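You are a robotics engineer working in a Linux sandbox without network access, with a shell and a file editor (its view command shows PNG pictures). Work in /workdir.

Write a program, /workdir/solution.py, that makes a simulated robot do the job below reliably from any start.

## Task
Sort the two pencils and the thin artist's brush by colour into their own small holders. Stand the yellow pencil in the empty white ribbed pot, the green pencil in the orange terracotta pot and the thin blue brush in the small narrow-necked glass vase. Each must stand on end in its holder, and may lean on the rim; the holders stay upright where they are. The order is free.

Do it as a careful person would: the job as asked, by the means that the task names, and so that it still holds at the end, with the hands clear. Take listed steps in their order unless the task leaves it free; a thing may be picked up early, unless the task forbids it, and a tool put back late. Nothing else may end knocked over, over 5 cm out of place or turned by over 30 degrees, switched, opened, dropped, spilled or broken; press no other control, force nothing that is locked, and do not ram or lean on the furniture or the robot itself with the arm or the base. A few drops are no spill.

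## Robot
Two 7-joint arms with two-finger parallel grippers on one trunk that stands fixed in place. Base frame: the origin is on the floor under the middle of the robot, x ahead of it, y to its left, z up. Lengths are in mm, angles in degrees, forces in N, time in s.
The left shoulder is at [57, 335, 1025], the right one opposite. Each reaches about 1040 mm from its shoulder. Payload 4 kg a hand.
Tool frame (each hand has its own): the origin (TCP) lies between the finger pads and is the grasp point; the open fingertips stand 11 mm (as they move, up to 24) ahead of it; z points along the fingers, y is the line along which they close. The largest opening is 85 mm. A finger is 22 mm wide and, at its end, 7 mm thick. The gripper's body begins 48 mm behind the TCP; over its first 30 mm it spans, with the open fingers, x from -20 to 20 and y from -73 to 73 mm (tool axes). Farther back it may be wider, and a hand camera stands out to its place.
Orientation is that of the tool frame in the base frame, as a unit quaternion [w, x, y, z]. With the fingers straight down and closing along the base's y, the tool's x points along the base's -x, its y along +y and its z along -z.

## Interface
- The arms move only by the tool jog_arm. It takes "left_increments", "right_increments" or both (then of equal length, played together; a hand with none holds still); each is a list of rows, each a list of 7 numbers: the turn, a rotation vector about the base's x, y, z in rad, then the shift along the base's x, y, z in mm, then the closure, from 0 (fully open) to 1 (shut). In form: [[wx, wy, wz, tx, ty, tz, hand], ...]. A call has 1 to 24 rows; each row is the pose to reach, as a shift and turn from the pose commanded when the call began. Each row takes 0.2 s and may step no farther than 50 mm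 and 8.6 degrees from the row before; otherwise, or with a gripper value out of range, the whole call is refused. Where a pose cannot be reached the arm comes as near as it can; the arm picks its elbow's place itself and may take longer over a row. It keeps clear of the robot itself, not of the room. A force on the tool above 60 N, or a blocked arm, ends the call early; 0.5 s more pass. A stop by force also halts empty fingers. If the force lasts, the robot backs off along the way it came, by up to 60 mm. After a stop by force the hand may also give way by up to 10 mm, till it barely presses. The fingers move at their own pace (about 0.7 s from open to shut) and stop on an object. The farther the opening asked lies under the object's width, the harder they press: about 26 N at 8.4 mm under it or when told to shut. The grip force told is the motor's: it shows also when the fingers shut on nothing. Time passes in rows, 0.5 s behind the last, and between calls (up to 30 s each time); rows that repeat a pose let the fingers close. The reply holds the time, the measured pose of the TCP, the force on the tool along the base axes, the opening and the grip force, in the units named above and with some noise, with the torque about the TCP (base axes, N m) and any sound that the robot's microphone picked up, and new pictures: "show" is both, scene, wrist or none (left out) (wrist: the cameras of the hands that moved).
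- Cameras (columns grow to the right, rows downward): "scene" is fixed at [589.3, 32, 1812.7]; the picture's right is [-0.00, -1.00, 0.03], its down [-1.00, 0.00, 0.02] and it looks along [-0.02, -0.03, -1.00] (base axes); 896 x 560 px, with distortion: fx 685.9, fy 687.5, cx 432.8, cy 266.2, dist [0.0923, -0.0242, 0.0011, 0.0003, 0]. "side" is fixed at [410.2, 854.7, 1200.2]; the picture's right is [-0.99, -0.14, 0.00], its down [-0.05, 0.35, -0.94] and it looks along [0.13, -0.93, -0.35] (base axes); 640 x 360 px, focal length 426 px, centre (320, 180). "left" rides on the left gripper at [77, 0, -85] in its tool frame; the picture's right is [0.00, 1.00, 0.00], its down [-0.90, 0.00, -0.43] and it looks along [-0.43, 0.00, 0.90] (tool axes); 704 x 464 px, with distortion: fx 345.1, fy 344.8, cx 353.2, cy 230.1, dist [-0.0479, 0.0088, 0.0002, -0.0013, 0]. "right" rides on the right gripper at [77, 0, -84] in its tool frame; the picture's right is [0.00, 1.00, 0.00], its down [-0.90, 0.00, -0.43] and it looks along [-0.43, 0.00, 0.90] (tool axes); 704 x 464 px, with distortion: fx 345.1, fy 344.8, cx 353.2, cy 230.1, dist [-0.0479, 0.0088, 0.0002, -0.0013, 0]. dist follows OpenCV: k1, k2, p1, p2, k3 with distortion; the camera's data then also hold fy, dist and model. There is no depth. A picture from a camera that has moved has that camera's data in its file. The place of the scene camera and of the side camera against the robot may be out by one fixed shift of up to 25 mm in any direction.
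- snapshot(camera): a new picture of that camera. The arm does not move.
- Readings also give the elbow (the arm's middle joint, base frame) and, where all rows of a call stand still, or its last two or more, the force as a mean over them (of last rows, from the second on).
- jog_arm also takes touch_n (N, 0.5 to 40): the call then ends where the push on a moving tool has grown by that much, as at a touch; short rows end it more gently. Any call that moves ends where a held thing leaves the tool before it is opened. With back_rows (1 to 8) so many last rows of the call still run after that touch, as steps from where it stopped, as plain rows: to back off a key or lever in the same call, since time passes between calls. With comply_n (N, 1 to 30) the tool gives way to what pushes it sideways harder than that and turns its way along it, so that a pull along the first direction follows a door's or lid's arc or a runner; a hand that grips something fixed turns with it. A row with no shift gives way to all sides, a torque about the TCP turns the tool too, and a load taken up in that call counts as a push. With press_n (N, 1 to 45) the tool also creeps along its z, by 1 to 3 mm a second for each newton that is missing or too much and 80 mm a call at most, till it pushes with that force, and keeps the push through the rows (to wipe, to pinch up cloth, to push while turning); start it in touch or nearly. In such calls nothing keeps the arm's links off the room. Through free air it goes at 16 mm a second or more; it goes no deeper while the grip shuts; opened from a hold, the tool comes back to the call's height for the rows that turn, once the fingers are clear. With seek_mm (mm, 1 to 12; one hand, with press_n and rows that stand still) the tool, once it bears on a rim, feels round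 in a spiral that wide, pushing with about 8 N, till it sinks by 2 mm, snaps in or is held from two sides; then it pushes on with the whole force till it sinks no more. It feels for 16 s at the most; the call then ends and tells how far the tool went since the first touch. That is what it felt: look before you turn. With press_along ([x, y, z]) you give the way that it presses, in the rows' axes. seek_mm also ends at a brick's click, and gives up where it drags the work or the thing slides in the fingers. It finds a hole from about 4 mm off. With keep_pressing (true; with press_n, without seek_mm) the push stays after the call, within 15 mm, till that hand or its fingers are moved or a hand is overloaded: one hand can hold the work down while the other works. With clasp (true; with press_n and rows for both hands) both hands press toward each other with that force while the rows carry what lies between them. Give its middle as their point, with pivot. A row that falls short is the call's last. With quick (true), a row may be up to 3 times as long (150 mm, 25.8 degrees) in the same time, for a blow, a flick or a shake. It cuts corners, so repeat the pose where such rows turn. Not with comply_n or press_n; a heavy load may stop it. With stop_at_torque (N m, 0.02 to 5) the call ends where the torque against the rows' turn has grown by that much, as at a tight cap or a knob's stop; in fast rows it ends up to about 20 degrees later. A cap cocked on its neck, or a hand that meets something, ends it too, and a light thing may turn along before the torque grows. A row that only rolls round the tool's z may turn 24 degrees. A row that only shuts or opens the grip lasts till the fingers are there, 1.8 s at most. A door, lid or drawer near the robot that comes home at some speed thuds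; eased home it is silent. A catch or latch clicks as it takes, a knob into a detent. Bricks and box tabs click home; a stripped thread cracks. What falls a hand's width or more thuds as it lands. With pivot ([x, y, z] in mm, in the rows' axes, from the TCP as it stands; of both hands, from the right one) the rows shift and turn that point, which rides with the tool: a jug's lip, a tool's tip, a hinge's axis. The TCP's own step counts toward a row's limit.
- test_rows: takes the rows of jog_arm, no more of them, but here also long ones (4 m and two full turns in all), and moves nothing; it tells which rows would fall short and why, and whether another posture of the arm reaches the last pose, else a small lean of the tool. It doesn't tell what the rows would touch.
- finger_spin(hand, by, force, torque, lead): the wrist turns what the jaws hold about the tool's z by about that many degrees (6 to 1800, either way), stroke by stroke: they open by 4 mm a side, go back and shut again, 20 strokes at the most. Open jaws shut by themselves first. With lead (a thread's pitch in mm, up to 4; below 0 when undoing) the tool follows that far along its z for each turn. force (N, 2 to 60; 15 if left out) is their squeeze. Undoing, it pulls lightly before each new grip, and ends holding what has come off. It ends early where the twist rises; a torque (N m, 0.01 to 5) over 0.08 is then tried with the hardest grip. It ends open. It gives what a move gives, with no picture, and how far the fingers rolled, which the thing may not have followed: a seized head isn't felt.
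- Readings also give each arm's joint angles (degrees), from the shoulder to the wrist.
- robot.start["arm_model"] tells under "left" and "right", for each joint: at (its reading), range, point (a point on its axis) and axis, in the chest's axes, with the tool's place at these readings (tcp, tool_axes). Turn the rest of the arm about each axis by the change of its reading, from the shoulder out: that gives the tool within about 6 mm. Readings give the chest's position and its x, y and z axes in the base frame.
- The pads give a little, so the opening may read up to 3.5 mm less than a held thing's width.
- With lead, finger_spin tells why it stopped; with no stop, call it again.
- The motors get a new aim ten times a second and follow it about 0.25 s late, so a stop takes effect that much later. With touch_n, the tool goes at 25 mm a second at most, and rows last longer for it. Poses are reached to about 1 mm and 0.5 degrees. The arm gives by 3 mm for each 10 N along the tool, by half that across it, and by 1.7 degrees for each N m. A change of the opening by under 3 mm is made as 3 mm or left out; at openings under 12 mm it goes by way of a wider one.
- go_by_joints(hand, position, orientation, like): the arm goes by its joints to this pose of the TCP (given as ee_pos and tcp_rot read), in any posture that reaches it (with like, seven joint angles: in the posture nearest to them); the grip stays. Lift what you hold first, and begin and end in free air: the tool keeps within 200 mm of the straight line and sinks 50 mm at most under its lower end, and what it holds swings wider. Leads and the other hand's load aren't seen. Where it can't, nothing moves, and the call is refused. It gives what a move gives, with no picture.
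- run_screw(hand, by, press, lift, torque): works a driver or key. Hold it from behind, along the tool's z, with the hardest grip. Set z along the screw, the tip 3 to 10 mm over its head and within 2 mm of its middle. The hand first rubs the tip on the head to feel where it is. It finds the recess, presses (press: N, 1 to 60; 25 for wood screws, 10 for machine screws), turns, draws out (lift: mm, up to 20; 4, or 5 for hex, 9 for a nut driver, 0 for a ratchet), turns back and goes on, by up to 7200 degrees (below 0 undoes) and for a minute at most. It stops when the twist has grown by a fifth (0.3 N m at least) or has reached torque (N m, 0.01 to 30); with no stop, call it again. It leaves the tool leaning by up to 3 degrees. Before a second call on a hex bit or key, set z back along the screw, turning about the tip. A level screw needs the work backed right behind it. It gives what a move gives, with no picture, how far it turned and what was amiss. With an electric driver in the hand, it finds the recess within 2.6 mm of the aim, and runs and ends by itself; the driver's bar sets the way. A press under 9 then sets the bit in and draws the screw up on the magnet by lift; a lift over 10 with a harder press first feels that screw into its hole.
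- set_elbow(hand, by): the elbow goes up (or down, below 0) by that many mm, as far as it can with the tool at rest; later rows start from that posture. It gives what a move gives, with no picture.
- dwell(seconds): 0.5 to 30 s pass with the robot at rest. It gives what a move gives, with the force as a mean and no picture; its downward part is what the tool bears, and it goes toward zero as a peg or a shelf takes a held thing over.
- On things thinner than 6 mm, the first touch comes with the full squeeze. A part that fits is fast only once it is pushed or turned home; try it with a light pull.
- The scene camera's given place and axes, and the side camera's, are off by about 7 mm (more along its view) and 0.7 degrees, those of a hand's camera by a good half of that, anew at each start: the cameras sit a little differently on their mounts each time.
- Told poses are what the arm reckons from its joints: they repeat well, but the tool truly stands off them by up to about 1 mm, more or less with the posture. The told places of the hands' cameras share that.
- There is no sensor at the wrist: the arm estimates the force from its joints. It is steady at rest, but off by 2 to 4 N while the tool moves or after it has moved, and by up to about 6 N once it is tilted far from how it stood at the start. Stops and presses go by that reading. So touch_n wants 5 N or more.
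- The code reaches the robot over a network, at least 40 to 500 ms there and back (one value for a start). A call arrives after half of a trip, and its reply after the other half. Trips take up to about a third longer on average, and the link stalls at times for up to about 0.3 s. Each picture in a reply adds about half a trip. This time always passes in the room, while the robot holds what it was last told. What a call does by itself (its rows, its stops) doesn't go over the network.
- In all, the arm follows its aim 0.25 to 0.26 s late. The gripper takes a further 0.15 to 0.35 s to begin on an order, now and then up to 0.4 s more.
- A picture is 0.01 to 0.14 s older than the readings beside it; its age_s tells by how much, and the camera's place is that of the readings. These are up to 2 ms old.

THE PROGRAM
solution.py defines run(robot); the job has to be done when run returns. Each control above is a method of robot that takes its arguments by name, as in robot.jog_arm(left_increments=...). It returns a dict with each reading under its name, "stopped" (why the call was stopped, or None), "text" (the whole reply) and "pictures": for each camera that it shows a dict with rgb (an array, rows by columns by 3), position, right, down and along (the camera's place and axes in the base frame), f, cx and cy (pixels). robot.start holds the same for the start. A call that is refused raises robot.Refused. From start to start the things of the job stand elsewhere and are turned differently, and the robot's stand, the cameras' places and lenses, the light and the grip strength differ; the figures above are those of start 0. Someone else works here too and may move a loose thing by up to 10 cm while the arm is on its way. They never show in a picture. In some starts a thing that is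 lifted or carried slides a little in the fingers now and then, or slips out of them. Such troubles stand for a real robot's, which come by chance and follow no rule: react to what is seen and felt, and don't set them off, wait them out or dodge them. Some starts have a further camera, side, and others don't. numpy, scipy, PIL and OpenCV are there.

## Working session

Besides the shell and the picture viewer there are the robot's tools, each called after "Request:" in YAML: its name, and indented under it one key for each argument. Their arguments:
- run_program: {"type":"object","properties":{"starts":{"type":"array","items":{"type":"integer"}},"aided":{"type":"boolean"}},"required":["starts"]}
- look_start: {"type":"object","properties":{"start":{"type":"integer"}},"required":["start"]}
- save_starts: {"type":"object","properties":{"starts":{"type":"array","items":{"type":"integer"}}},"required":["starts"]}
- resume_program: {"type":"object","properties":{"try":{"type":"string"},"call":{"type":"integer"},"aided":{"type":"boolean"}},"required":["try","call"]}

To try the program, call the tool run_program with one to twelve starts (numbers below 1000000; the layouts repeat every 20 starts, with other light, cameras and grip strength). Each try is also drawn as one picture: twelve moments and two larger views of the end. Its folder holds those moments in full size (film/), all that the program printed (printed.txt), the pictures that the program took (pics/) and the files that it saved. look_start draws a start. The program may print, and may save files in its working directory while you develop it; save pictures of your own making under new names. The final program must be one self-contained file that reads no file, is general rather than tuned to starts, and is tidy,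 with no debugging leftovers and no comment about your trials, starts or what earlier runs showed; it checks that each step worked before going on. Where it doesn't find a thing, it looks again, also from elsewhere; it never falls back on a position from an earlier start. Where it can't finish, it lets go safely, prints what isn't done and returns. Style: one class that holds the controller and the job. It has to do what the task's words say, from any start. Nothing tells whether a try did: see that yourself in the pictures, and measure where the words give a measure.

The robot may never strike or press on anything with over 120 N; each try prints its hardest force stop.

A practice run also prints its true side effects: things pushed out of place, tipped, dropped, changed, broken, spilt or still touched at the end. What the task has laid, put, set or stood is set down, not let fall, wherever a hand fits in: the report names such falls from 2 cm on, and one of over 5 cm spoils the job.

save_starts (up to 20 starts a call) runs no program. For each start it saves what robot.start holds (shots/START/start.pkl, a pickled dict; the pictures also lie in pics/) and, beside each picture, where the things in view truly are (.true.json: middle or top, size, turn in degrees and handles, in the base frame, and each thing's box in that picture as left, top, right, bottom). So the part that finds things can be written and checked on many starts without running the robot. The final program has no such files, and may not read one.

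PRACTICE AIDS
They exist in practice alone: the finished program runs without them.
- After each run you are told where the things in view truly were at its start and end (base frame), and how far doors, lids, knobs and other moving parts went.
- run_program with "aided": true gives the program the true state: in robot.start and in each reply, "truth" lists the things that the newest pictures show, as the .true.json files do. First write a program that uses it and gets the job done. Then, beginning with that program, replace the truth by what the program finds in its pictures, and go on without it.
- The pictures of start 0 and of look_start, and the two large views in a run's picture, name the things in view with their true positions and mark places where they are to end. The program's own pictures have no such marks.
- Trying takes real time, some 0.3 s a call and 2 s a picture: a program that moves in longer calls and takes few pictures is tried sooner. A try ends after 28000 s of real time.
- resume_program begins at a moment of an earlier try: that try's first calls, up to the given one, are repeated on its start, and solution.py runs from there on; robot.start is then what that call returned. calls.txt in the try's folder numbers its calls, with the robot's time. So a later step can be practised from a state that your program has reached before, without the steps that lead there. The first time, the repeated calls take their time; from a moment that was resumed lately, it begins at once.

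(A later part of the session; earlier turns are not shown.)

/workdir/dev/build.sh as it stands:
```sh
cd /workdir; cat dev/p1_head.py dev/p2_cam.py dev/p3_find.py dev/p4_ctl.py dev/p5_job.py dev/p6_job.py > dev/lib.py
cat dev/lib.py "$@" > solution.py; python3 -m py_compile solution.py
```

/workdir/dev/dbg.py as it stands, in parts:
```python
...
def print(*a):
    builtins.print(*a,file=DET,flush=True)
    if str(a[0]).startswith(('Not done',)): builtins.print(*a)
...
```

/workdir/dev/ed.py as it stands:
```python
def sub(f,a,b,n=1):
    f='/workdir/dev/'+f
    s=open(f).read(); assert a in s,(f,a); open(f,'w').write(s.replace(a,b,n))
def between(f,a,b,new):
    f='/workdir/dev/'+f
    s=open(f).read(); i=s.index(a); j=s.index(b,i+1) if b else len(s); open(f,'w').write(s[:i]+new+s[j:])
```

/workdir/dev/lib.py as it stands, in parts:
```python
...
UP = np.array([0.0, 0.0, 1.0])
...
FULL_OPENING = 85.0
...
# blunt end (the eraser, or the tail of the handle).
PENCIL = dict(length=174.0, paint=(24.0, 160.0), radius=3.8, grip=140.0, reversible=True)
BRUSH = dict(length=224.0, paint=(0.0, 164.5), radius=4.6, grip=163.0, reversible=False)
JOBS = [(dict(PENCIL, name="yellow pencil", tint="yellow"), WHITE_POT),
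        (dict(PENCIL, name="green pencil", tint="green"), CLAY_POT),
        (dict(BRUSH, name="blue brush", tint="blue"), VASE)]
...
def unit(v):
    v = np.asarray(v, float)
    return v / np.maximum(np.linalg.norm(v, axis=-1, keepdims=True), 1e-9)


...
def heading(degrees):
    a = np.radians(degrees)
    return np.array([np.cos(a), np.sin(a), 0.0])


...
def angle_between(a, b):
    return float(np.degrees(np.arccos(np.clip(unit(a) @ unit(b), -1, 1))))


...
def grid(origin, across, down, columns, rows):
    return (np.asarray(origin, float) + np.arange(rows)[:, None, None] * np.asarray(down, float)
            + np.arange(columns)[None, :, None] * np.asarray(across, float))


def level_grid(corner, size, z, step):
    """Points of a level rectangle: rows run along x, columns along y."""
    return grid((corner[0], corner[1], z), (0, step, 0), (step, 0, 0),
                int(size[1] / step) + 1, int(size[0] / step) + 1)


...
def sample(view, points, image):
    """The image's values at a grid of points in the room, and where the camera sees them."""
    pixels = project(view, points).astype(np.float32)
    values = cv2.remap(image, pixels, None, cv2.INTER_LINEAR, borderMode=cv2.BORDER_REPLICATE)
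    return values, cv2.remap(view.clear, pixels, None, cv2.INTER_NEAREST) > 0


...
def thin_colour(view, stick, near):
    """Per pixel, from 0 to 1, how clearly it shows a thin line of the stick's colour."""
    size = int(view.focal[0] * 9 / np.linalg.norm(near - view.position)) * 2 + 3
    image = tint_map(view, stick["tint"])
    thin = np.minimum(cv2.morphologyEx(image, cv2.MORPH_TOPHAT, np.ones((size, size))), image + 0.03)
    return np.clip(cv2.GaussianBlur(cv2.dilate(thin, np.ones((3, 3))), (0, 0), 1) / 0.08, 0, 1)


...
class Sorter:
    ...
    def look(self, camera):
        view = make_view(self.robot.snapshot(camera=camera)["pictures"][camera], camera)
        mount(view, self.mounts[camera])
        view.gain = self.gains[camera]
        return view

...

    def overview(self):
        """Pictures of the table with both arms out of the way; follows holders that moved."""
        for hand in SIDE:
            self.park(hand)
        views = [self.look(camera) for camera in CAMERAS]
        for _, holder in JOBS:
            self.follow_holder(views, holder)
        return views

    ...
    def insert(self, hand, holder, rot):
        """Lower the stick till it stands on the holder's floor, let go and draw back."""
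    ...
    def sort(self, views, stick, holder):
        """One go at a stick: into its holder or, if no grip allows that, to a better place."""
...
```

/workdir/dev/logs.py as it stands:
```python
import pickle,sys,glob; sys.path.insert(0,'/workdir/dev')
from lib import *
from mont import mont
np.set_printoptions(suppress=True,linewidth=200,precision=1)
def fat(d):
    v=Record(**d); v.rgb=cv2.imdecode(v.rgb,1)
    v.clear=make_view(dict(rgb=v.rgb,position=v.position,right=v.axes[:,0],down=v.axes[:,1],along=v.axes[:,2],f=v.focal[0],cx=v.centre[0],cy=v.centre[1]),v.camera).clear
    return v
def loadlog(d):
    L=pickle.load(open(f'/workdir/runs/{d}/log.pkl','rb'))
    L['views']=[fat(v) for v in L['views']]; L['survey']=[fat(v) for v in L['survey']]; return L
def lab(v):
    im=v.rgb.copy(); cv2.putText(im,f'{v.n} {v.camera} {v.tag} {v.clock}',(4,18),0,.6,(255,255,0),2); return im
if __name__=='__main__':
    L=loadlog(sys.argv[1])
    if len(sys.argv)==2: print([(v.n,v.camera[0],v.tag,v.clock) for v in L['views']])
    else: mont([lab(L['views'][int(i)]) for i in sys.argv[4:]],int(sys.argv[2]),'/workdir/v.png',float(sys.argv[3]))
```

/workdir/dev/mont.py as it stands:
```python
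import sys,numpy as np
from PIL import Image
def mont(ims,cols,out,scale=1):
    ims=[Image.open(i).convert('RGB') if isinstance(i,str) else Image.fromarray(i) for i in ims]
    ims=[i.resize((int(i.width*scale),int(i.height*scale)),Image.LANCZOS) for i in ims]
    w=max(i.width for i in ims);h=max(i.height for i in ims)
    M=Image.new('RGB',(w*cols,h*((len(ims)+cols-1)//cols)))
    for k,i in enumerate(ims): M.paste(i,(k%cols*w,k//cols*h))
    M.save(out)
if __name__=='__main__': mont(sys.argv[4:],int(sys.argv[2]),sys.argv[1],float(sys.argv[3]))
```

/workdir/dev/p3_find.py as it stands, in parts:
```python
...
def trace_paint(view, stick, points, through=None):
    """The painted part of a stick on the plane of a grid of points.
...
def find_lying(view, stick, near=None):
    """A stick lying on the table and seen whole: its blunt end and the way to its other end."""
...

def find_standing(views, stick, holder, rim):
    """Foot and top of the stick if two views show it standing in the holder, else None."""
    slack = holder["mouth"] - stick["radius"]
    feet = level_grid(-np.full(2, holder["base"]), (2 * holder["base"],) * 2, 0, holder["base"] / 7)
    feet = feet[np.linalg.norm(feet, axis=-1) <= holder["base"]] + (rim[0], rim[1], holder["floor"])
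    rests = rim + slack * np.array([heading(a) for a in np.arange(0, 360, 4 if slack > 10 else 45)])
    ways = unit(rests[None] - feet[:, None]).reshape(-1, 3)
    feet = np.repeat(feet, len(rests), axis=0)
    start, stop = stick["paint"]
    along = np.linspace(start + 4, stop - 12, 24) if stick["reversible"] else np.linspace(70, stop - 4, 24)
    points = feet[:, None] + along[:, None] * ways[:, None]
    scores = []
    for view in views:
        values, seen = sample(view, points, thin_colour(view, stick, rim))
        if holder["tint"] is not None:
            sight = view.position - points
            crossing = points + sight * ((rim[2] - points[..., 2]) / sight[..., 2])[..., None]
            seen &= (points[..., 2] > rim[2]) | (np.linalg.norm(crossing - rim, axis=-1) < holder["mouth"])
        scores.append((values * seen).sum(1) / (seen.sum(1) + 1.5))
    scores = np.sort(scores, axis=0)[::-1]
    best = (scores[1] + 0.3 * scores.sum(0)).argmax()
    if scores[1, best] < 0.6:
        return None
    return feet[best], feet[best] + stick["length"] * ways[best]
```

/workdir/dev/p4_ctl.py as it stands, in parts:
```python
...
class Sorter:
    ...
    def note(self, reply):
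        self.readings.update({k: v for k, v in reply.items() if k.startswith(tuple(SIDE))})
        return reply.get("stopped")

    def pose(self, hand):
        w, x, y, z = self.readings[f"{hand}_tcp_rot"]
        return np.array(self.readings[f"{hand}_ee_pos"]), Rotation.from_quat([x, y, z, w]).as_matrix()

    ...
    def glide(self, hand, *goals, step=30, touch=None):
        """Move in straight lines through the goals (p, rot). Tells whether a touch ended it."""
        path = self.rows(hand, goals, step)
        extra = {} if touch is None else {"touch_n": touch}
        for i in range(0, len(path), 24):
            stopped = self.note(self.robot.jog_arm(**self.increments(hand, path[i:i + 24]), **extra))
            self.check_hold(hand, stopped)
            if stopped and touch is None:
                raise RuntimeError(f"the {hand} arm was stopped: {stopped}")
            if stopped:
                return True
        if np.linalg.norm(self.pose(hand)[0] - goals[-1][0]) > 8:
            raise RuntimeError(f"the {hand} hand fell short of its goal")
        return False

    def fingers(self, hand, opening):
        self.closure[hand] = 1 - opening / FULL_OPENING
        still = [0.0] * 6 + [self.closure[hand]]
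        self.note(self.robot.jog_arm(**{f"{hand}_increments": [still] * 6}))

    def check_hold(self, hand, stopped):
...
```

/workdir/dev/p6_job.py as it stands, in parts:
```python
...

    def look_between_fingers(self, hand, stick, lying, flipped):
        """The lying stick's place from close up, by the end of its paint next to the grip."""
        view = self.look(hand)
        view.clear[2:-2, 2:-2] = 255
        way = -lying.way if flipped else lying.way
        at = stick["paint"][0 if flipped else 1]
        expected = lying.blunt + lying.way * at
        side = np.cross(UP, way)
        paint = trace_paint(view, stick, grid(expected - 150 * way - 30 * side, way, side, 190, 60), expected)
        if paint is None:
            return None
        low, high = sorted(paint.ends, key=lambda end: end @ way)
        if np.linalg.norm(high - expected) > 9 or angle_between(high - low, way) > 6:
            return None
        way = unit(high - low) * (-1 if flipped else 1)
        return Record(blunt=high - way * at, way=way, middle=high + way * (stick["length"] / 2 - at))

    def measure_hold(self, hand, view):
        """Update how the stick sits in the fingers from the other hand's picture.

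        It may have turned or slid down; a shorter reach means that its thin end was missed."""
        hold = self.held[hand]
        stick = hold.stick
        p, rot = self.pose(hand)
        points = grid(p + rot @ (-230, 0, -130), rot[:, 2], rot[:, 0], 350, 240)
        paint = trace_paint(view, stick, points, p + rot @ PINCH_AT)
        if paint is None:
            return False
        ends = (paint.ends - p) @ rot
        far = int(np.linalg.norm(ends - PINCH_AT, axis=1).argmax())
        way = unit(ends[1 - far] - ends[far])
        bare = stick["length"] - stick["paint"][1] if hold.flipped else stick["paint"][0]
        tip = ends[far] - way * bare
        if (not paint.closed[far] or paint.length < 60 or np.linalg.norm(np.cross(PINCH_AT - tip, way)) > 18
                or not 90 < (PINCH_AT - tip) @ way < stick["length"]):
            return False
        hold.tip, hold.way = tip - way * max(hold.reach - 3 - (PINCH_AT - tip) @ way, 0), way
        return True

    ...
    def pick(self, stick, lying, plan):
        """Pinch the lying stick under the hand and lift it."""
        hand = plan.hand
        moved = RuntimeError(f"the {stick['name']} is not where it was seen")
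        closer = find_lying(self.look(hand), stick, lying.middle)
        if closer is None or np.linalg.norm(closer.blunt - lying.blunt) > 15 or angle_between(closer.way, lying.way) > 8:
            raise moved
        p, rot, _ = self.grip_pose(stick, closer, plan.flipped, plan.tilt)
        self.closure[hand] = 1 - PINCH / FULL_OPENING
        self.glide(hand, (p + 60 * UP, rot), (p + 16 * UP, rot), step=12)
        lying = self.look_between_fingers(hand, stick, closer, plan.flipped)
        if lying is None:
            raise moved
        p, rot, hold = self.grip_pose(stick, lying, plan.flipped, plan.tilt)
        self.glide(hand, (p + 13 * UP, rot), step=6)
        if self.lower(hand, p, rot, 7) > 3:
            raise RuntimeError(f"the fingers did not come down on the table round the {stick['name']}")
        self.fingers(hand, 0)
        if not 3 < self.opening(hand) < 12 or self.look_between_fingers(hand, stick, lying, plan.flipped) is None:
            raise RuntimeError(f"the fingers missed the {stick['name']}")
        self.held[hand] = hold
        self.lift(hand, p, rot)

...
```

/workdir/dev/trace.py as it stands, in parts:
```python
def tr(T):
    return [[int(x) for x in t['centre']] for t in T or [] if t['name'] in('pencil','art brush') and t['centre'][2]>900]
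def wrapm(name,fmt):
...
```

View /workdir/v.png

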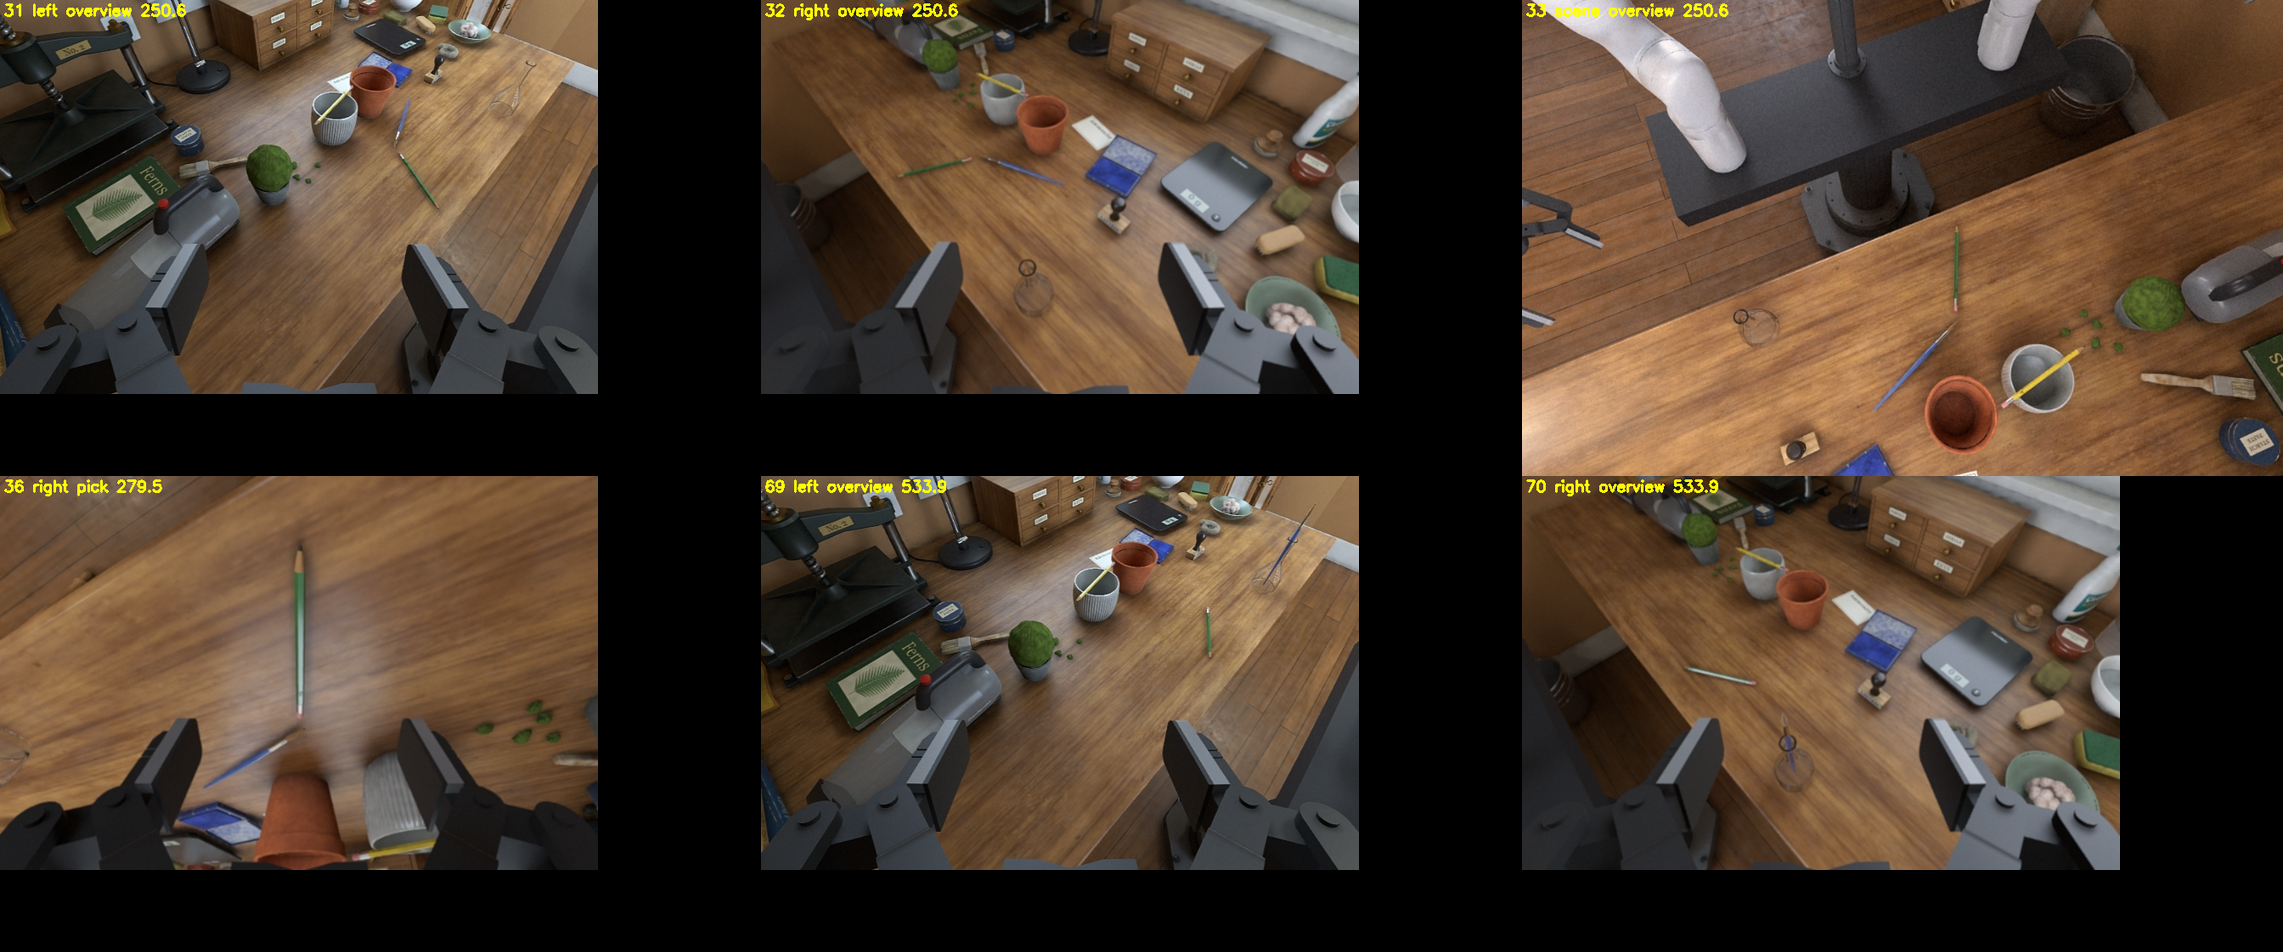

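```bash
cd /workdir && ls runs && cat > dev/standeval.py <<'E'
import sys,glob,os; sys.path.insert(0,'/workdir/dev')
from logs import *
import lib
def hyp(views, stick, holder, rim):
    slack = holder["mouth"] - stick["radius"]
    feet = level_grid(-np.full(2, holder["base"]), (2 * holder["base"],) * 2, 0, holder["base"] / 7)
    feet = feet[np.linalg.norm(feet, axis=-1) <= holder["base"]] + (rim[0], rim[1], holder["floor"])
    rests = rim + slack * np.array([heading(a) for a in np.arange(0, 360, 4 if slack > 10 else 45)])
    ways = unit(rests[None] - feet[:, None]).reshape(-1, 3)
    feet = np.repeat(feet, len(rests), axis=0)
    start, stop = stick["paint"]
    along = np.linspace(start + 4, stop - 12, 24) if stick["reversible"] else np.linspace(70, stop - 4, 24)
    points = feet[:, None] + along[:, None] * ways[:, None]
    scores = []
    for view in views:
        values, seen = sample(view, points, thin_colour(view, stick, rim))
        if holder["tint"] is not None:
            sight = view.position - points
            crossing = points + sight * ((rim[2] - points[..., 2]) / sight[..., 2])[..., None]
            seen &= (points[..., 2] > rim[2]) | (np.linalg.norm(crossing - rim, axis=-1) < holder["mouth"])
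        scores.append((values * seen).sum(1) / (seen.sum(1) + 1.5))
    S=np.array(scores); scores = np.sort(scores, axis=0)[::-1]
    best = (scores[1] + 0.3 * scores.sum(0)).argmax()
    return S[:,best],feet[best],ways[best]
for pat in sys.argv[1:]:
  for d in sorted(glob.glob('runs/'+pat)):
    if not os.path.exists(d+'/log.pkl'): continue
    L=loadlog(os.path.basename(d)); V=L['views']
    for i,v in enumerate(V):
        if v.tag=='overview' and v.camera=='scene':
            views=V[i-2:i+1]; T=[t for w in views for t in (w.truth or []) if t['name'] in('pencil','art brush')]
            for stick,holder in JOBS:
                rim=v.rims.get(holder['name'])
                if rim is None: continue
                s,f,w=hyp(views,stick,holder,rim)
                near=[t['centre'] for t in T if t['centre'][2]>790 and np.linalg.norm(np.array(t['centre'][:2])-rim[:2])<55]
                if np.sort(s)[1]>0.3 or near:
                    N=[unit(np.cross(w,x.position-f)) for x in views]
                    ang=[int(np.degrees(np.arccos(abs(N[a]@N[b])))) for a,b in((0,1),(0,2),(1,2))]
                    print(d[5:],i,stick['tint'],(s*100).astype(int),ang,int(angle_between(w,UP)),(f+w*stick['length']/2).round(),near[:1])
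E
python3 dev/standeval.py '011*' '012*' '013*'
```

```text
002_start0
003_start11
003_start18
004_start15
004_start3
005_start0
006_start0
007_start0
007_start18
008_start18
008_start2
009_start18
009_start2
010_start18
011_start0
011_start2
012_start1
012_start3
012_start4
012_start5
012_start6
012_start7
013_start3
013_start4
011_start0 24 yellow [90  0 94] [84, 45, 49] 8 [819.  88. 852.] [[816.0, 87.0, 850.0]]
011_start0 30 yellow [90  0 94] [84, 45, 49] 8 [819.  88. 852.] [[816.0, 87.0, 850.0]]
011_start0 36 yellow [90  0 94] [84, 45, 49] 8 [819.  88. 852.] [[816.0, 87.0, 850.0]]
011_start0 45 yellow [90  0 93] [89, 43, 46] 15 [818.  88. 849.] [[816.0, 87.0, 850.0]]
011_start0 45 green [21 72 90] [77, 78, 0] 38 [801. -26. 834.] [[798.0, -33.0, 831.0]]
011_start0 54 yellow [90  0 94] [87, 44, 47] 12 [819.  88. 851.] [[816.0, 87.0, 850.0]]
011_start0 54 green [42 76 89] [74, 74, 0] 40 [800. -29. 832.] [[798.0, -33.0, 831.0]]
011_start0 54 blue [ 0 94 92] [22, 27, 4] 8 [ 456. -230.  883.] [[457.0, -225.0, 884.0]]
011_start2 28 yellow [79  0 94] [75, 39, 36] 44 [866.  77. 827.] [[866.0, 78.0, 829.0]]
011_start2 57 yellow [80  0 94] [75, 39, 36] 44 [866.  77. 827.] [[866.0, 78.0, 829.0]]
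011_start2 83 yellow [81  0 90] [73, 41, 32] 43 [868.  76. 828.] [[866.0, 78.0, 829.0]]
011_start2 111 yellow [82  0 94] [75, 39, 36] 44 [866.  77. 827.] [[866.0, 78.0, 829.0]]
011_start2 132 yellow [82  0 85] [73, 44, 28] 40 [873.  80. 832.] [[866.0, 78.0, 829.0]]
011_start2 132 blue [77 88 42] [57, 15, 41] 4 [ 637. -256.  884.] [[635.0, -254.0, 885.0]]
011_start2 141 yellow [82  0 88] [73, 42, 30] 42 [870.  79. 830.] [[866.0, 78.0, 829.0]]
011_start2 141 green [65 74 71] [74, 22, 83] 11 [727. -86. 851.] [[726.0, -85.0, 850.0]]
011_start2 141 blue [79 94 40] [58, 15, 42] 1 [ 637. -256.  884.] [[635.0, -254.0, 885.0]]
012_start1 29 yellow [88  0 93] [88, 68, 22] 9 [832. 144. 851.] [[833.0, 147.0, 850.0]]
012_start1 38 yellow [88  0 94] [88, 62, 26] 12 [832. 144. 851.] [[833.0, 147.0, 850.0]]
012_start1 38 green [52 82 82] [88, 60, 27] 33 [738. -34. 839.] [[728.0, -40.0, 831.0]]
012_start1 47 yellow [87  0 94] [88, 68, 22] 9 [832. 144. 851.] [[833.0, 147.0, 850.0]]
012_start1 47 green [63 84 80] [87, 58, 29] 35 [736. -34. 837.] [[728.0, -40.0, 831.0]]
012_start1 47 blue [88 93 45] [53, 26, 26] 7 [ 656. -224.  883.] [[655.0, -223.0, 884.0]]
012_start3 24 yellow [92  0 91] [65, 69, 4] 10 [865. 168. 851.] [[867.0, 167.0, 851.0]]
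012_start3 33 yellow [89  0 94] [87, 88, 4] 10 [865. 168. 851.] [[867.0, 167.0, 851.0]]
012_start3 33 green [36 26 56] [89, 78, 11] 16 [826.  -1. 849.] [[828.0, -1.0, 849.0]]
012_start3 36 yellow [89  0 93] [87, 87, 5] 10 [865. 171. 851.] [[867.0, 167.0, 851.0]]
012_start3 36 green [36 26 57] [89, 78, 11] 16 [826.  -1. 849.] [[828.0, -1.0, 849.0]]
012_start3 39 yellow [89  0 94] [87, 88, 4] 10 [865. 168. 851.] [[867.0, 167.0, 851.0]]
012_start3 39 green [37 18 56] [89, 78, 11] 16 [826.  -1. 849.] [[828.0, -1.0, 849.0]]
012_start3 50 yellow [88  0 93] [87, 87, 5] 10 [865. 171. 851.] [[867.0, 167.0, 851.0]]
012_start3 50 green [ 0 31 64] [89, 78, 12] 16 [828.   2. 850.] [[828.0, -1.0, 849.0]]
012_start3 50 blue [ 0 90 32] [73, 77, 4] 6 [ 622. -342.  883.] [[622.0, -343.0, 885.0]]
012_start3 55 yellow [89  0 90] [89, 79, 11] 5 [865. 168. 852.] [[867.0, 167.0, 851.0]]
012_start3 55 green [11 44 65] [88, 70, 21] 17 [827.  -0. 849.] [[828.0, -1.0, 849.0]]
012_start3 55 blue [ 0 90 32] [73, 77, 4] 6 [ 622. -342.  883.] [[622.0, -343.0, 885.0]]
012_start3 60 yellow [86  0 92] [86, 86, 6] 9 [865. 168. 851.] [[867.0, 167.0, 851.0]]
012_start3 60 green [16 41 67] [88, 70, 21] 17 [827.  -0. 849.] [[828.0, -1.0, 849.0]]
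012_start3 60 blue [ 0 90 34] [73, 77, 4] 6 [ 622. -342.  883.] [[622.0, -343.0, 885.0]]
012_start3 65 yellow [88  0 91] [86, 86, 6] 9 [865. 168. 851.] [[867.0, 167.0, 851.0]]
012_start3 65 green [34 18 58] [89, 71, 17] 18 [826.  -0. 848.] [[828.0, -1.0, 849.0]]
012_start3 65 blue [ 0 91 31] [73, 77, 4] 6 [ 622. -342.  883.] [[622.0, -343.0, 885.0]]
012_start4 24 yellow [92 78 91] [81, 81, 16] 12 [772.  28. 851.] [[770.0, 28.0, 851.0]]
012_start4 33 yellow [92 79 92] [77, 87, 15] 8 [771.  25. 851.] [[770.0, 28.0, 851.0]]
012_start4 33 green [83 92 93] [82, 81, 15] 40 [740. -76. 832.] [[739.0, -78.0, 832.0]]
012_start4 42 yellow [92 79 93] [81, 81, 16] 12 [772.  28. 851.] [[770.0, 28.0, 851.0]]
012_start4 42 green [84 92 93] [86, 77, 16] 38 [741. -73. 834.] [[739.0, -78.0, 832.0]]
012_start4 42 blue [ 0 62 69] [22, 65, 43] 3 [ 451. -376.  884.] [[454.0, -373.0, 885.0]]
012_start5 23 yellow [90  0 94] [86, 18, 74] 4 [840. 145. 852.] [[840.0, 148.0, 851.0]]
012_start5 32 yellow [90  0 94] [87, 18, 68] 13 [841. 148. 850.] [[840.0, 148.0, 851.0]]
012_start5 32 green [32 59 70] [83, 4, 88] 14 [773. -36. 850.] [[775.0, -35.0, 850.0]]
012_start5 35 yellow [90  0 94] [87, 18, 68] 13 [841. 148. 850.] [[840.0, 148.0, 851.0]]
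012_start5 35 green [33 60 70] [83, 4, 88] 14 [773. -36. 850.] [[775.0, -35.0, 850.0]]
012_start5 56 yellow [90  0 94] [88, 24, 67] 5 [841. 148. 852.] [[840.0, 148.0, 851.0]]
012_start5 56 green [40 64 70] [83, 4, 88] 14 [773. -36. 850.] [[775.0, -35.0, 850.0]]
012_start5 62 yellow [90  0 94] [89, 17, 72] 9 [841. 148. 851.] [[840.0, 148.0, 851.0]]
012_start5 62 green [39 59 70] [83, 4, 88] 14 [773. -36. 850.] [[775.0, -35.0, 850.0]]
012_start5 77 yellow [89  0 94] [87, 18, 74] 4 [840. 145. 852.] [[840.0, 148.0, 851.0]]
012_start5 77 green [31 62 71] [83, 4, 88] 14 [773. -36. 850.] [[775.0, -35.0, 850.0]]
012_start5 77 blue [89 90 46] [41, 29, 11] 3 [ 580. -128.  884.] [[580.0, -125.0, 885.0]]
012_start6 24 yellow [90 85 94] [80, 88, 11] 9 [760. 147. 851.] [[759.0, 148.0, 851.0]]
012_start6 30 yellow [90 85 94] [76, 81, 5] 8 [760. 147. 852.] [[759.0, 148.0, 851.0]]
012_start6 39 yellow [90 85 94] [76, 81, 4] 8 [760. 147. 852.] [[759.0, 148.0, 851.0]]
012_start6 39 green [90 41 88] [84, 0, 83] 31 [744. -83. 840.] [[739.0, -72.0, 832.0]]
012_start6 45 yellow [90 85 94] [76, 81, 4] 8 [760. 147. 852.] [[759.0, 148.0, 851.0]]
012_start6 45 green [90 40 88] [84, 0, 83] 31 [744. -83. 840.] [[739.0, -72.0, 832.0]]
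012_start6 60 yellow [90 85 94] [76, 81, 5] 8 [760. 147. 852.] [[759.0, 148.0, 851.0]]
012_start6 60 green [90 32 91] [86, 1, 85] 29 [744. -85. 842.] [[739.0, -72.0, 832.0]]
012_start6 60 blue [ 0 91 71] [39, 21, 18] 7 [ 518. -352.  883.] [[521.0, -345.0, 885.0]]
012_start7 24 yellow [86  0 94] [87, 37, 50] 13 [855. 119. 850.] [[855.0, 120.0, 851.0]]
012_start7 33 yellow [86  0 93] [87, 46, 45] 5 [855. 119. 852.] [[855.0, 120.0, 851.0]]
012_start7 33 green [51 86 82] [87, 54, 33] 36 [736. -51. 836.] [[727.0, -56.0, 832.0]]
012_start7 42 yellow [86  0 94] [87, 46, 45] 5 [855. 119. 852.] [[855.0, 120.0, 851.0]]
012_start7 42 green [44 87 82] [87, 57, 30] 35 [736. -49. 837.] [[727.0, -56.0, 832.0]]
012_start7 42 blue [ 0 90 73] [10, 20, 9] 8 [ 407. -265.  883.] [[409.0, -259.0, 885.0]]
013_start3 29 green [11  0  0] [84, 36, 47] 27 [778. -21. 843.] [[830.0, 37.0, 851.0]]
013_start3 60 yellow [89 91 94] [79, 51, 28] 7 [789. 206. 852.] [[790.0, 206.0, 851.0]]
013_start3 71 yellow [89 91 94] [79, 51, 28] 7 [789. 206. 852.] [[790.0, 206.0, 851.0]]
013_start3 71 green [81 76 47] [72, 7, 80] 38 [793.  -9. 834.] [[790.0, -5.0, 832.0]]
013_start3 82 yellow [89 91 93] [76, 46, 30] 6 [794. 210. 852.] [[790.0, 206.0, 851.0]]
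013_start3 82 green [80 75 46] [72, 7, 80] 38 [793.  -9. 834.] [[790.0, -5.0, 832.0]]
013_start3 91 yellow [89 91 94] [79, 51, 28] 7 [789. 206. 852.] [[790.0, 206.0, 851.0]]
013_start3 91 green [76 30 85] [88, 1, 87] 24 [795. -21. 845.] [[790.0, -5.0, 832.0]]
013_start3 91 blue [92 94 17] [75, 1, 74] 3 [ 621. -342.  884.] [[622.0, -345.0, 885.0]]
013_start4 21 yellow [83 45 94] [78, 69, 32] 43 [728.  71. 829.] [[730.0, 50.0, 856.0]]
013_start4 33 yellow [84 44 94] [77, 70, 32] 43 [728.  71. 829.] [[730.0, 50.0, 856.0]]
013_start4 39 yellow [85 45 93] [88, 58, 32] 41 [727.  74. 831.] [[730.0, 50.0, 856.0]]
013_start4 45 yellow [84 46 94] [78, 69, 32] 43 [728.  71. 829.] [[730.0, 50.0, 856.0]]
013_start4 51 yellow [84 46 94] [77, 70, 32] 43 [728.  71. 829.] [[730.0, 50.0, 856.0]]
013_start4 64 yellow [84 46 94] [78, 69, 32] 43 [728.  71. 829.] [[730.0, 50.0, 856.0]]
013_start4 64 blue [73 50 74] [40, 67, 27] 8 [ 455. -374.  883.] [[455.0, -372.0, 885.0]]
013_start4 68 yellow [86 47 86] [84, 50, 34] 42 [729.  74. 830.] [[730.0, 50.0, 856.0]]
013_start4 68 blue [72 51 78] [42, 58, 15] 6 [ 454. -376.  883.] [[455.0, -372.0, 885.0]]
013_start4 71 yellow [83 47 94] [78, 69, 32] 43 [728.  71. 829.] [[730.0, 50.0, 856.0]]
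013_start4 71 blue [72 59 78] [42, 58, 15] 6 [ 454. -376.  883.] [[455.0, -372.0, 885.0]]
013_start4 84 yellow [84 48 85] [84, 50, 34] 42 [729.  74. 830.] [[730.0, 50.0, 856.0]]
013_start4 84 green [45 70 91] [65, 32, 32] 14 [729. -55. 850.] [[729.0, -52.0, 851.0]]
013_start4 84 blue [69 51 71] [39, 61, 21] 5 [ 455. -376.  884.] [[455.0, -372.0, 885.0]]
```

```bash
cd /workdir/dev && python3 - <<'E'
from ed import *
between('p3_find.py','def find_standing',None,'''def find_standing(views, stick, holder, rim):
    """Foot and top of the stick if two views show it standing in the holder, else None.

    Lines across the rim are tried too, so that a stick which lies there isn't mistaken."""
    slack = holder["mouth"] - stick["radius"]
    ring = np.array([heading(a) for a in np.arange(0, 360, 4 if slack > 10 else 45)])
    feet = level_grid(-np.full(2, holder["base"]), (2 * holder["base"],) * 2, 0, holder["base"] / 7)
    feet = feet[np.linalg.norm(feet, axis=-1) <= holder["base"]] + (rim[0], rim[1], holder["floor"])
    feet = np.vstack([feet, rim + 8 * UP + (holder["mouth"] + 35) * ring])
    ways = unit(rim + slack * ring - feet[:, None]).reshape(-1, 3)
    feet = np.repeat(feet, len(ring), axis=0)
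    start, stop = stick["paint"]
    along = np.linspace(start + 4, stop - 12, 24) if stick["reversible"] else np.linspace(70, stop - 4, 24)
    points = feet[:, None] + along[:, None] * ways[:, None]
    scores = []
    for view in views:
        values, seen = sample(view, points, thin_colour(view, stick, rim))
        if holder["tint"] is not None:
            sight = view.position - points
            crossing = points + sight * ((rim[2] - points[..., 2]) / sight[..., 2])[..., None]
            seen &= (points[..., 2] > rim[2] - 5) | (np.linalg.norm(crossing - rim, axis=-1) < holder["mouth"])
        scores.append((values * seen).sum(1) / (seen.sum(1) + 1.5))
    scores = np.sort(scores, axis=0)[::-1]
    best = (scores[1] + 0.3 * scores.sum(0)).argmax()
    if scores[1, best] < 0.6 or feet[best, 2] > rim[2]:
        return None
    return feet[best], feet[best] + stick["length"] * ways[best]
''')
between('p6_job.py','    def look_between_fingers','    def measure_hold','''    def look_between_fingers(self, hand, stick, lying, flipped):
        """The lying stick's place from close up; None if it isn't where it is expected.

        The end of the paint next to the grip gives the place along it, unless glare hides it."""
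        view = self.look(hand)
        view.clear[2:-2, 2:-2] = 255
        way = -lying.way if flipped else lying.way
        at = stick["paint"][0 if flipped else 1]
        expected = lying.blunt + lying.way * at
        side = np.cross(UP, way)
        paint = trace_paint(view, stick, grid(expected - 150 * way - 30 * side, way, side, 190, 60), expected)
        if paint is None:
            return None
        low, high = sorted(paint.ends, key=lambda end: end @ way)
        line, short = unit(high - low), (expected - high) @ way
        if short > 5 and paint.length + short < np.ptp(stick["paint"]) + 9:
            high = high + line * short
        if np.linalg.norm(high - expected) > 9 or angle_between(line, way) > 6:
            return None
        way = -line if flipped else line
        return Record(blunt=high - way * at, way=way, middle=high + way * (stick["length"] / 2 - at))

''')
sub('p6_job.py','''        closer = find_lying(self.look(hand), stick, lying.middle)
''','''        closer = (find_lying(self.look(hand), stick, lying.middle)
                  or self.look_between_fingers(hand, stick, lying, plan.flipped))
''')
E
cd /workdir; sh dev/build.sh dev/dbg.py dev/trace.py; cat > dev/standeval2.py <<'E'
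import sys,glob,os; sys.path.insert(0,'/workdir/dev')
from logs import *
for pat in sys.argv[1:]:
  for d in sorted(glob.glob('runs/'+pat)):
    if not os.path.exists(d+'/log.pkl'): continue
    L=loadlog(os.path.basename(d)); V=L['views']; out=[]
    for i,v in enumerate(V):
        if v.tag=='overview' and v.camera=='scene':
            views=V[i-2:i+1]; T=[t for w in views for t in (w.truth or []) if t['name'] in('pencil','art brush')]
            for stick,holder in JOBS:
                rim=v.rims.get(holder['name'])
                if rim is None: continue
                f=find_standing(views,stick,holder,rim)
                near=[t['centre'] for t in T if t['centre'][2]>790 and np.linalg.norm(np.array(t['centre'][:2])-rim[:2])<55]
                if bool(f)!=bool(near): out.append((i,stick['tint'],bool(f)))
    print(d,out)
E
python3 dev/standeval2.py '011*' '012*' '013*'
```

```text
runs/011_start0 []
runs/011_start2 []
runs/012_start1 []
runs/012_start3 [(33, 'green', False), (36, 'green', False), (39, 'green', False), (50, 'green', False), (50, 'blue', False), (55, 'green', False), (55, 'blue', False), (60, 'green', False), (60, 'blue', False), (65, 'green', False), (65, 'blue', False)]
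runs/012_start4 []
runs/012_start5 [(32, 'green', False), (62, 'green', False)]
runs/012_start6 []
runs/012_start7 []
runs/013_start3 [(29, 'green', False)]
runs/013_start4 [(21, 'yellow', False), (33, 'yellow', False), (39, 'yellow', False), (45, 'yellow', False), (51, 'yellow', False), (64, 'yellow', False), (68, 'yellow', False), (71, 'yellow', False), (84, 'yellow', False)]
```

```bash
cd /workdir && grep -n -E "^ *[0-9]+" runs/013_start3/calls.txt | head -3; awk '{print}' runs/013_start3/calls.txt | grep -E " 3(4[0-9]|5[0-9]|6[0-9])\.[0-9]" | cut -c1-260; grep -n -B3 -A3 "fell short" runs/013_start3/detail.txt | cut -c1-250
```

```text
1:1 3.2 s jog_arm
2:2 7.1 s go_by_joints
3:3 7.2 s snapshot
147 343.4 s go_by_joints
148 346.1 s go_by_joints
149 346.2 s snapshot
150 347.7 s jog_arm
151 347.8 s snapshot
152 350.9 s jog_arm
153 350.9 s snapshot
154 353.8 s jog_arm
155 357.4 s jog_arm
156 361.2 s jog_arm
157 363.9 s go_by_joints
158 367.2 s go_by_joints
48- 347.7 measure_hold (True, 'w=6.2 tip [-127.8   68.8] ang 69.6 mid [789.7 203.2 952.5]', [[791, 206, 957]], 45)
49- 350.9 lower (0.0, [2.3, 2.3, 1.4])
50- 350.9 check_rim [821.4 174.9 852. ]
51: 357.4 lower raised the right hand fell short of its goal
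52:Lining up again: the right hand fell short of its goal.
53:Trying again: the right hand fell short of its goal.
54- 363.9 plan_pick [('r', 0, 20, 1.3), ('r', 0, 10, 1.5), ('l', 0, 20, 1.8), ('l', 0, 10, 2.3)]
55- 363.9 plan_lay (134, [(array([ 539.6, -110.9,  786.3]), 2.2), (array([ 539.6, -110.9,  786.3]), 2.2)])
56- 379.8 lower (0.3, [-1.4, 0.2, 1.2])
```

```bash
cd /workdir && cat > solution.py <<'E'
def run(robot):
    print({k:v for k,v in robot.start.items() if k not in('pictures','arm_model','truth','text')})
    r=robot.test_rows(right_increments=[[0,0,0,0,0,-2.5*i,1] for i in range(1,16)])
    print(r['text'])
    r=robot.jog_arm(right_increments=[[0,0,0,0,0,-2.5*i,1] for i in range(1,16)],touch_n=6,show='both')
    print(r['text'])
    r=robot.jog_arm(right_increments=[[0,0,0,0,0,8*i,1] for i in range(1,16)],show='both')
    print(r['text'])
E
```

```text
(no output)
```

Request:
resume_program:
  try: "013_start3"
  call: 154
  aided: true

```text
start 3: the program ran to its end; ended at 361 s after 3 calls; force stops 0; side effects: pencil is still touched; picture: runs/014_start3/film.png
truly, at the start (base frame, mm): pencil middle [557.0, 294.0, 764.0], turned 110.0 degrees; ribbed pot middle [822.0, 175.0, 807.0], turned -12.0 degrees; pencil middle [543.0, 60.0, 764.0], turned -132.0 degrees; spare pot top [786.0, 18.0, 767.0], turned -80.0 degrees; art brush middle [656.0, 32.0, 765.0], turned 75.0 degrees; bud vase top [623.0, -344.0, 772.0], turned 117.0 degrees; small moss ball middle [745.0, 385.0, 850.0], turned -90.0 degrees; moss crumb middle [714.0, 303.0, 763.0], turned -22.0 degrees; moss crumb middle [732.0, 253.0, 764.0], turned -59.0 degrees; grey pot middle [745.0, 385.0, 791.0], turned -90.0 degrees; moss crumb middle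 [740.0, 315.0, 764.0], turned 2.0 degrees; moss crumb middle [770.0, 294.0, 764.0], turned -75.0 degrees
truly, at the end (base frame, mm): pencil middle [791.0, 204.0, 972.0], turned 132.0 degrees; ribbed pot middle [822.0, 175.0, 807.0], turned -12.0 degrees; pencil middle [543.0, 60.0, 764.0], turned -132.0 degrees; spare pot top [786.0, 18.0, 767.0], turned -80.0 degrees; art brush middle [656.0, 32.0, 765.0], turned 75.0 degrees; bud vase top [623.0, -344.0, 772.0], turned 117.0 degrees; small moss ball middle [745.0, 385.0, 850.0], turned -90.0 degrees; grey pot middle [745.0, 385.0, 791.0], turned -90.0 degrees; moss crumb middle [740.0, 315.0, 764.0], turned 2.0 degrees; moss crumb middle [714.0, 303.0, 763.0], turned -22.0 degrees; moss crumb middle [770.0, 294.0, 764.0], turned -75.0 degrees; moss crumb middle [792.0, 329.0, 764.0], turned 8.0 degrees; moss crumb middle [732.0, 253.0, 764.0], turned -59.0 degrees; hand vacuum power button middle [766.0, 583.0, 912.0], slid to -0.0 (shut 0.0, open 2.0); terracotta pot middle [786.0, 18.0, 809.0], turned -80.0 degrees; paste brush middle [895.0, 419.0, 767.0], turned 62.0 degrees
truly, parts that move: hand vacuum power button slides from 0 (shut) to 2 (open) mm: -0 at the start, -0 to -0 on the way, -0 at the end; left table drawer slides from 0 (shut) to 290 (open) mm: 0 at the start, 0 to 0 on the way, 0 at the end; ink pad lid turns from 0 (shut) to 172 (open) degrees: 172 at the start, 172 to 172 on the way, 172 at the end; specimen scale tare button slides from 0 (shut) to 2 (open) mm: -0 at the start, -0 to -0 on the way, -0 at the end; right table drawer slides from 0 (shut) to 290 (open) mm: 0 at the start, 0 to 0 on the way, 0 at the end
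 337.7, 963.7], 'left_tcp_rot': [0.278, 0.717, -0.414, 0.487], 'left_force': [1.1, 1.0, -0.5], 'left_ft_torque': [0.14, 0.08, -0.35], 'left_gripper_width': 85.0, 'left_grip_force': 0.1, 'left_joint angles': [-27.8, 52.3, -2.0, 78.3, -74.0, 72.4, 127.7], 'left_elbow': [352.1, 490.0, 1283.1], 'right_ee_pos': [770.3, 194.7, 927.6], 'right_tcp_rot': [-0.169, 0.73, 0.375, 0.545], 'right_force': [3.2, 0.6, 0.7], 'right_ft_torque': [-0.19, 0.1, 0.35], 'right_gripper_width': 6.2, 'right_grip_force': 31.8, 'right_joint angles': [24.6, 60.3, -15.9, 71.8, 18.4, -19.4, 9.7], 'right_elbow': [394.0, -183.0, 1235.1], "right joints allow a turn about the tool's z of": [360.0, -330.0], 'chest position': [0.0, -0.0, 1024.8], 'chest axes': [[1.0, 0.0, 0.0], [0.0, 1.0, 0.0], [0.0, 0.0, 1.0]]}
every row is in reach
clock: 357.4
left_ee_pos: [715.4, 337.7, 963.7]
left_tcp_rot: [0.278, 0.717, -0.414, 0.487]
left_force: [1.3, 0.2, -0.9]
left_ft_torque: [0.14, 0.05, -0.32]
left_gripper_width: 85.0
left_grip_force: 0.2
left_joint angles: [-27.8, 52.3, -2.0, 78.3, -74.0, 72.4, 127.7]
left_elbow: [352.1, 490.0, 1283.1]
right_ee_pos: [769.9, 195.1, 903.0]
right_tcp_rot: [-0.172, 0.728, 0.374, 0.548]
right_force: [2.2, 3.1, -1.0]
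right_ft_torque: [0.11, -0.2, 0.02]
right_gripper_width: 6.2
right_grip_force: 32.3
right_joint angles: [24.8, 62.8, -15.4, 71.9, 18.2, -22.3, 10.1]
right_elbow: [401.1, -178.0, 1219.1]
right joints allow a turn about the tool's z of: [360.0, -330.0]
chest position: [0.0, -0.0, 1024.8]
chest axes: [[1.0, 0.0, 0.0], [0.0, 1.0, 0.0], [0.0, 0.0, 1.0]]
stopped in row 15 (right hand): the force on the tool changed by as much as was asked; the commanded pose now lies on the row's line, as far along as the tool got
clock: 361.1
left_ee_pos: [715.5, 337.7, 963.7]
left_tcp_rot: [0.278, 0.717, -0.414, 0.487]
left_force: [1.5, 0.3, -0.8]
left_ft_torque: [0.15, 0.11, -0.34]
left_gripper_width: 85.0
left_grip_force: 0.1
left_joint angles: [-27.8, 52.3, -2.0, 78.3, -74.0, 72.4, 127.7]
left_elbow: [352.1, 490.0, 1283.1]
right_ee_pos: [770.2, 194.0, 1023.9]
right_tcp_rot: [-0.171, 0.729, 0.375, 0.547]
right_force: [2.7, 3.4, -3.6]
right_ft_torque: [0.05, -0.34, -0.13]
right_gripper_width: 6.2
right_grip_force: 32.1
right_joint angles: [22.7, 52.7, -20.1, 69.4, 20.0, -9.1, 8.2]
right_elbow: [369.9, -207.0, 1281.1]
right joints allow a turn about the tool's z of: [360.0, -330.0]
chest position: [0.0, -0.0, 1024.8]
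chest axes: [[1.0, 0.0, 0.0], [0.0, 1.0, 0.0], [0.0, 0.0, 1.0]]
```

```bash
cd /workdir && cat > solution.py <<'E'
def run(robot):
    for i in range(9):
        d=14 if i==0 else 3
        r=robot.jog_arm(right_increments=[[0,0,0,0,0,-d*k/3,1] for k in (1,2,3,3,3)])
        print(i,r['right_ee_pos'],r['right_force'],r['right_ft_torque'],r['stopped'],[t['centre'] for t in r.get('truth') or [] if t['name']=='pencil' and t['centre'][2]>800])
    r=robot.jog_arm(right_increments=[[0,0,0,0,0,0,1]],show='both')
    print([t['centre'] for t in r.get('truth') or [] if t['name']=='pencil' and t['centre'][2]>800])
E
```

```text
(no output)
```

Request:
resume_program:
  try: "013_start3"
  call: 154
  aided: true

```text
start 3: the program ran to its end; ended at 369 s after 10 calls; force stops 0; side effects: pencil is still touched; picture: runs/015_start3/film.png
truly, at the start (base frame, mm): pencil middle [557.0, 294.0, 764.0], turned 110.0 degrees; ribbed pot middle [822.0, 175.0, 807.0], turned -12.0 degrees; pencil middle [543.0, 60.0, 764.0], turned -132.0 degrees; spare pot top [786.0, 18.0, 767.0], turned -80.0 degrees; art brush middle [656.0, 32.0, 765.0], turned 75.0 degrees; bud vase top [623.0, -344.0, 772.0], turned 117.0 degrees; small moss ball middle [745.0, 385.0, 850.0], turned -90.0 degrees; moss crumb middle [714.0, 303.0, 763.0], turned -22.0 degrees; moss crumb middle [732.0, 253.0, 764.0], turned -59.0 degrees; grey pot middle [745.0, 385.0, 791.0], turned -90.0 degrees; moss crumb middle [740.0, 315.0, 764.0], turned 2.0 degrees; moss crumb middle [770.0, 294.0, 764.0], turned -75.0 degrees
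truly, at the end (base frame, mm): pencil middle [792.0, 207.0, 851.0], turned 131.0 degrees; ribbed pot middle [822.0, 175.0, 807.0], turned -12.0 degrees; pencil middle [543.0, 60.0, 764.0], turned -132.0 degrees; spare pot top [786.0, 18.0, 767.0], turned -80.0 degrees; art brush middle [656.0, 32.0, 765.0], turned 75.0 degrees; bud vase top [623.0, -344.0, 772.0], turned 117.0 degrees; small moss ball middle [745.0, 385.0, 850.0], turned -90.0 degrees; moss crumb middle [732.0, 253.0, 764.0], turned -59.0 degrees; moss crumb middle [770.0, 294.0, 764.0], turned -75.0 degrees; moss crumb middle [714.0, 303.0, 763.0], turned -22.0 degrees; moss crumb middle [740.0, 315.0, 764.0], turned 2.0 degrees; grey pot middle [745.0, 385.0, 791.0], turned -90.0 degrees; moss crumb middle [792.0, 329.0, 764.0], turned 8.0 degrees; terracotta pot middle [786.0, 18.0, 809.0], turned -80.0 degrees; hand vacuum power button middle [766.0, 583.0, 912.0], slid to -0.0 (shut 0.0, open 2.0); paste brush middle [895.0, 419.0, 767.0], turned 62.0 degrees
truly, parts that move: hand vacuum power button slides from 0 (shut) to 2 (open) mm: -0 at the start, -0 to -0 on the way, -0 at the end
0 [770.2, 194.8, 913.9] [3.2, 1.8, -1.0] [-0.07, 0.05, 0.36] None [[791.0, 206.0, 862.0]]
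1 [770.2, 194.9, 910.8] [0.8, 2.1, 0.6] [-0.29, 0.16, 0.04] None [[791.0, 206.0, 859.0]]
2 [770.3, 194.7, 907.9] [1.8, 2.2, 1.1] [-0.26, 0.19, 0.04] None [[791.0, 206.0, 856.0]]
3 [770.3, 194.9, 904.4] [2.2, 2.1, 0.5] [-0.19, 0.17, 0.03] None [[791.0, 206.0, 852.0]]
4 [770.5, 195.0, 903.5] [1.6, 0.9, 2.5] [-0.16, 0.08, 0.11] None [[791.0, 206.0, 851.0]]
5 [770.5, 195.5, 903.4] [0.9, 1.0, 4.6] [-0.16, 0.03, 0.06] None [[791.0, 206.0, 851.0]]
6 [770.3, 195.7, 903.2] [1.6, 2.2, 5.9] [-0.1, 0.0, -0.04] None [[791.0, 206.0, 851.0]]
7 [770.4, 196.4, 902.9] [0.9, 2.3, 7.2] [0.03, -0.15, -0.1] None [[791.0, 207.0, 851.0]]
8 [770.8, 197.2, 902.7] [1.3, 2.9, 8.1] [0.08, -0.3, -0.11] None [[792.0, 207.0, 851.0]]
[[792.0, 207.0, 851.0]]
```

```bash
cd /workdir/dev && python3 - <<'E'
from ed import *
sub('p4_ctl.py','''        if np.linalg.norm(self.pose(hand)[0] - goals[-1][0]) > 8:
            raise RuntimeError(f"the {hand} hand fell short of its goal")
        return False

    def fingers(self, hand, opening):
        self.closure[hand] = 1 - opening / FULL_OPENING
        still = [0.0] * 6 + [self.closure[hand]]
        self.note(self.robot.jog_arm(**{f"{hand}_increments": [still] * 6}))
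''','''        short = self.pose(hand)[0] - goals[-1][0]
        if touch is not None and 3 < np.linalg.norm(short) < 40:
            # Held up by a push too soft to count as a touch: take the pressure off.
            self.nudge(hand, short.tolist(), rows=1)
            return True
        if np.linalg.norm(short) > 8:
            raise RuntimeError(f"the {hand} hand fell short of its goal")
        return False

    def nudge(self, hand, shift, rows):
        self.note(self.robot.jog_arm(**{f"{hand}_increments": [[0, 0, 0, *shift, self.closure[hand]]] * rows}))

    def fingers(self, hand, opening):
        self.closure[hand] = 1 - opening / FULL_OPENING
        self.nudge(hand, (0, 0, 0), rows=6)
''')
E
cd /workdir; sh dev/build.sh dev/dbg.py dev/trace.py; cat dev/brief.sh
```

```text
for d in "$@"; do for e in /workdir/runs/$d; do echo "## $(basename $e) $(grep -c 'pick (' $e/detail.txt) picks, F $(grep -m1 'pick (' $e/detail.txt | cut -d, -f2); leans $(grep confirm $e/detail.txt | tail -3 | sed 's/.*), //;s/))//' | tr '\n' ' ')"; grep -h "raised\|REFUSED\|differs\|Not done\|STOP" $e/detail.txt | grep -v "left the tool" | cut -c1-150; done; done
```

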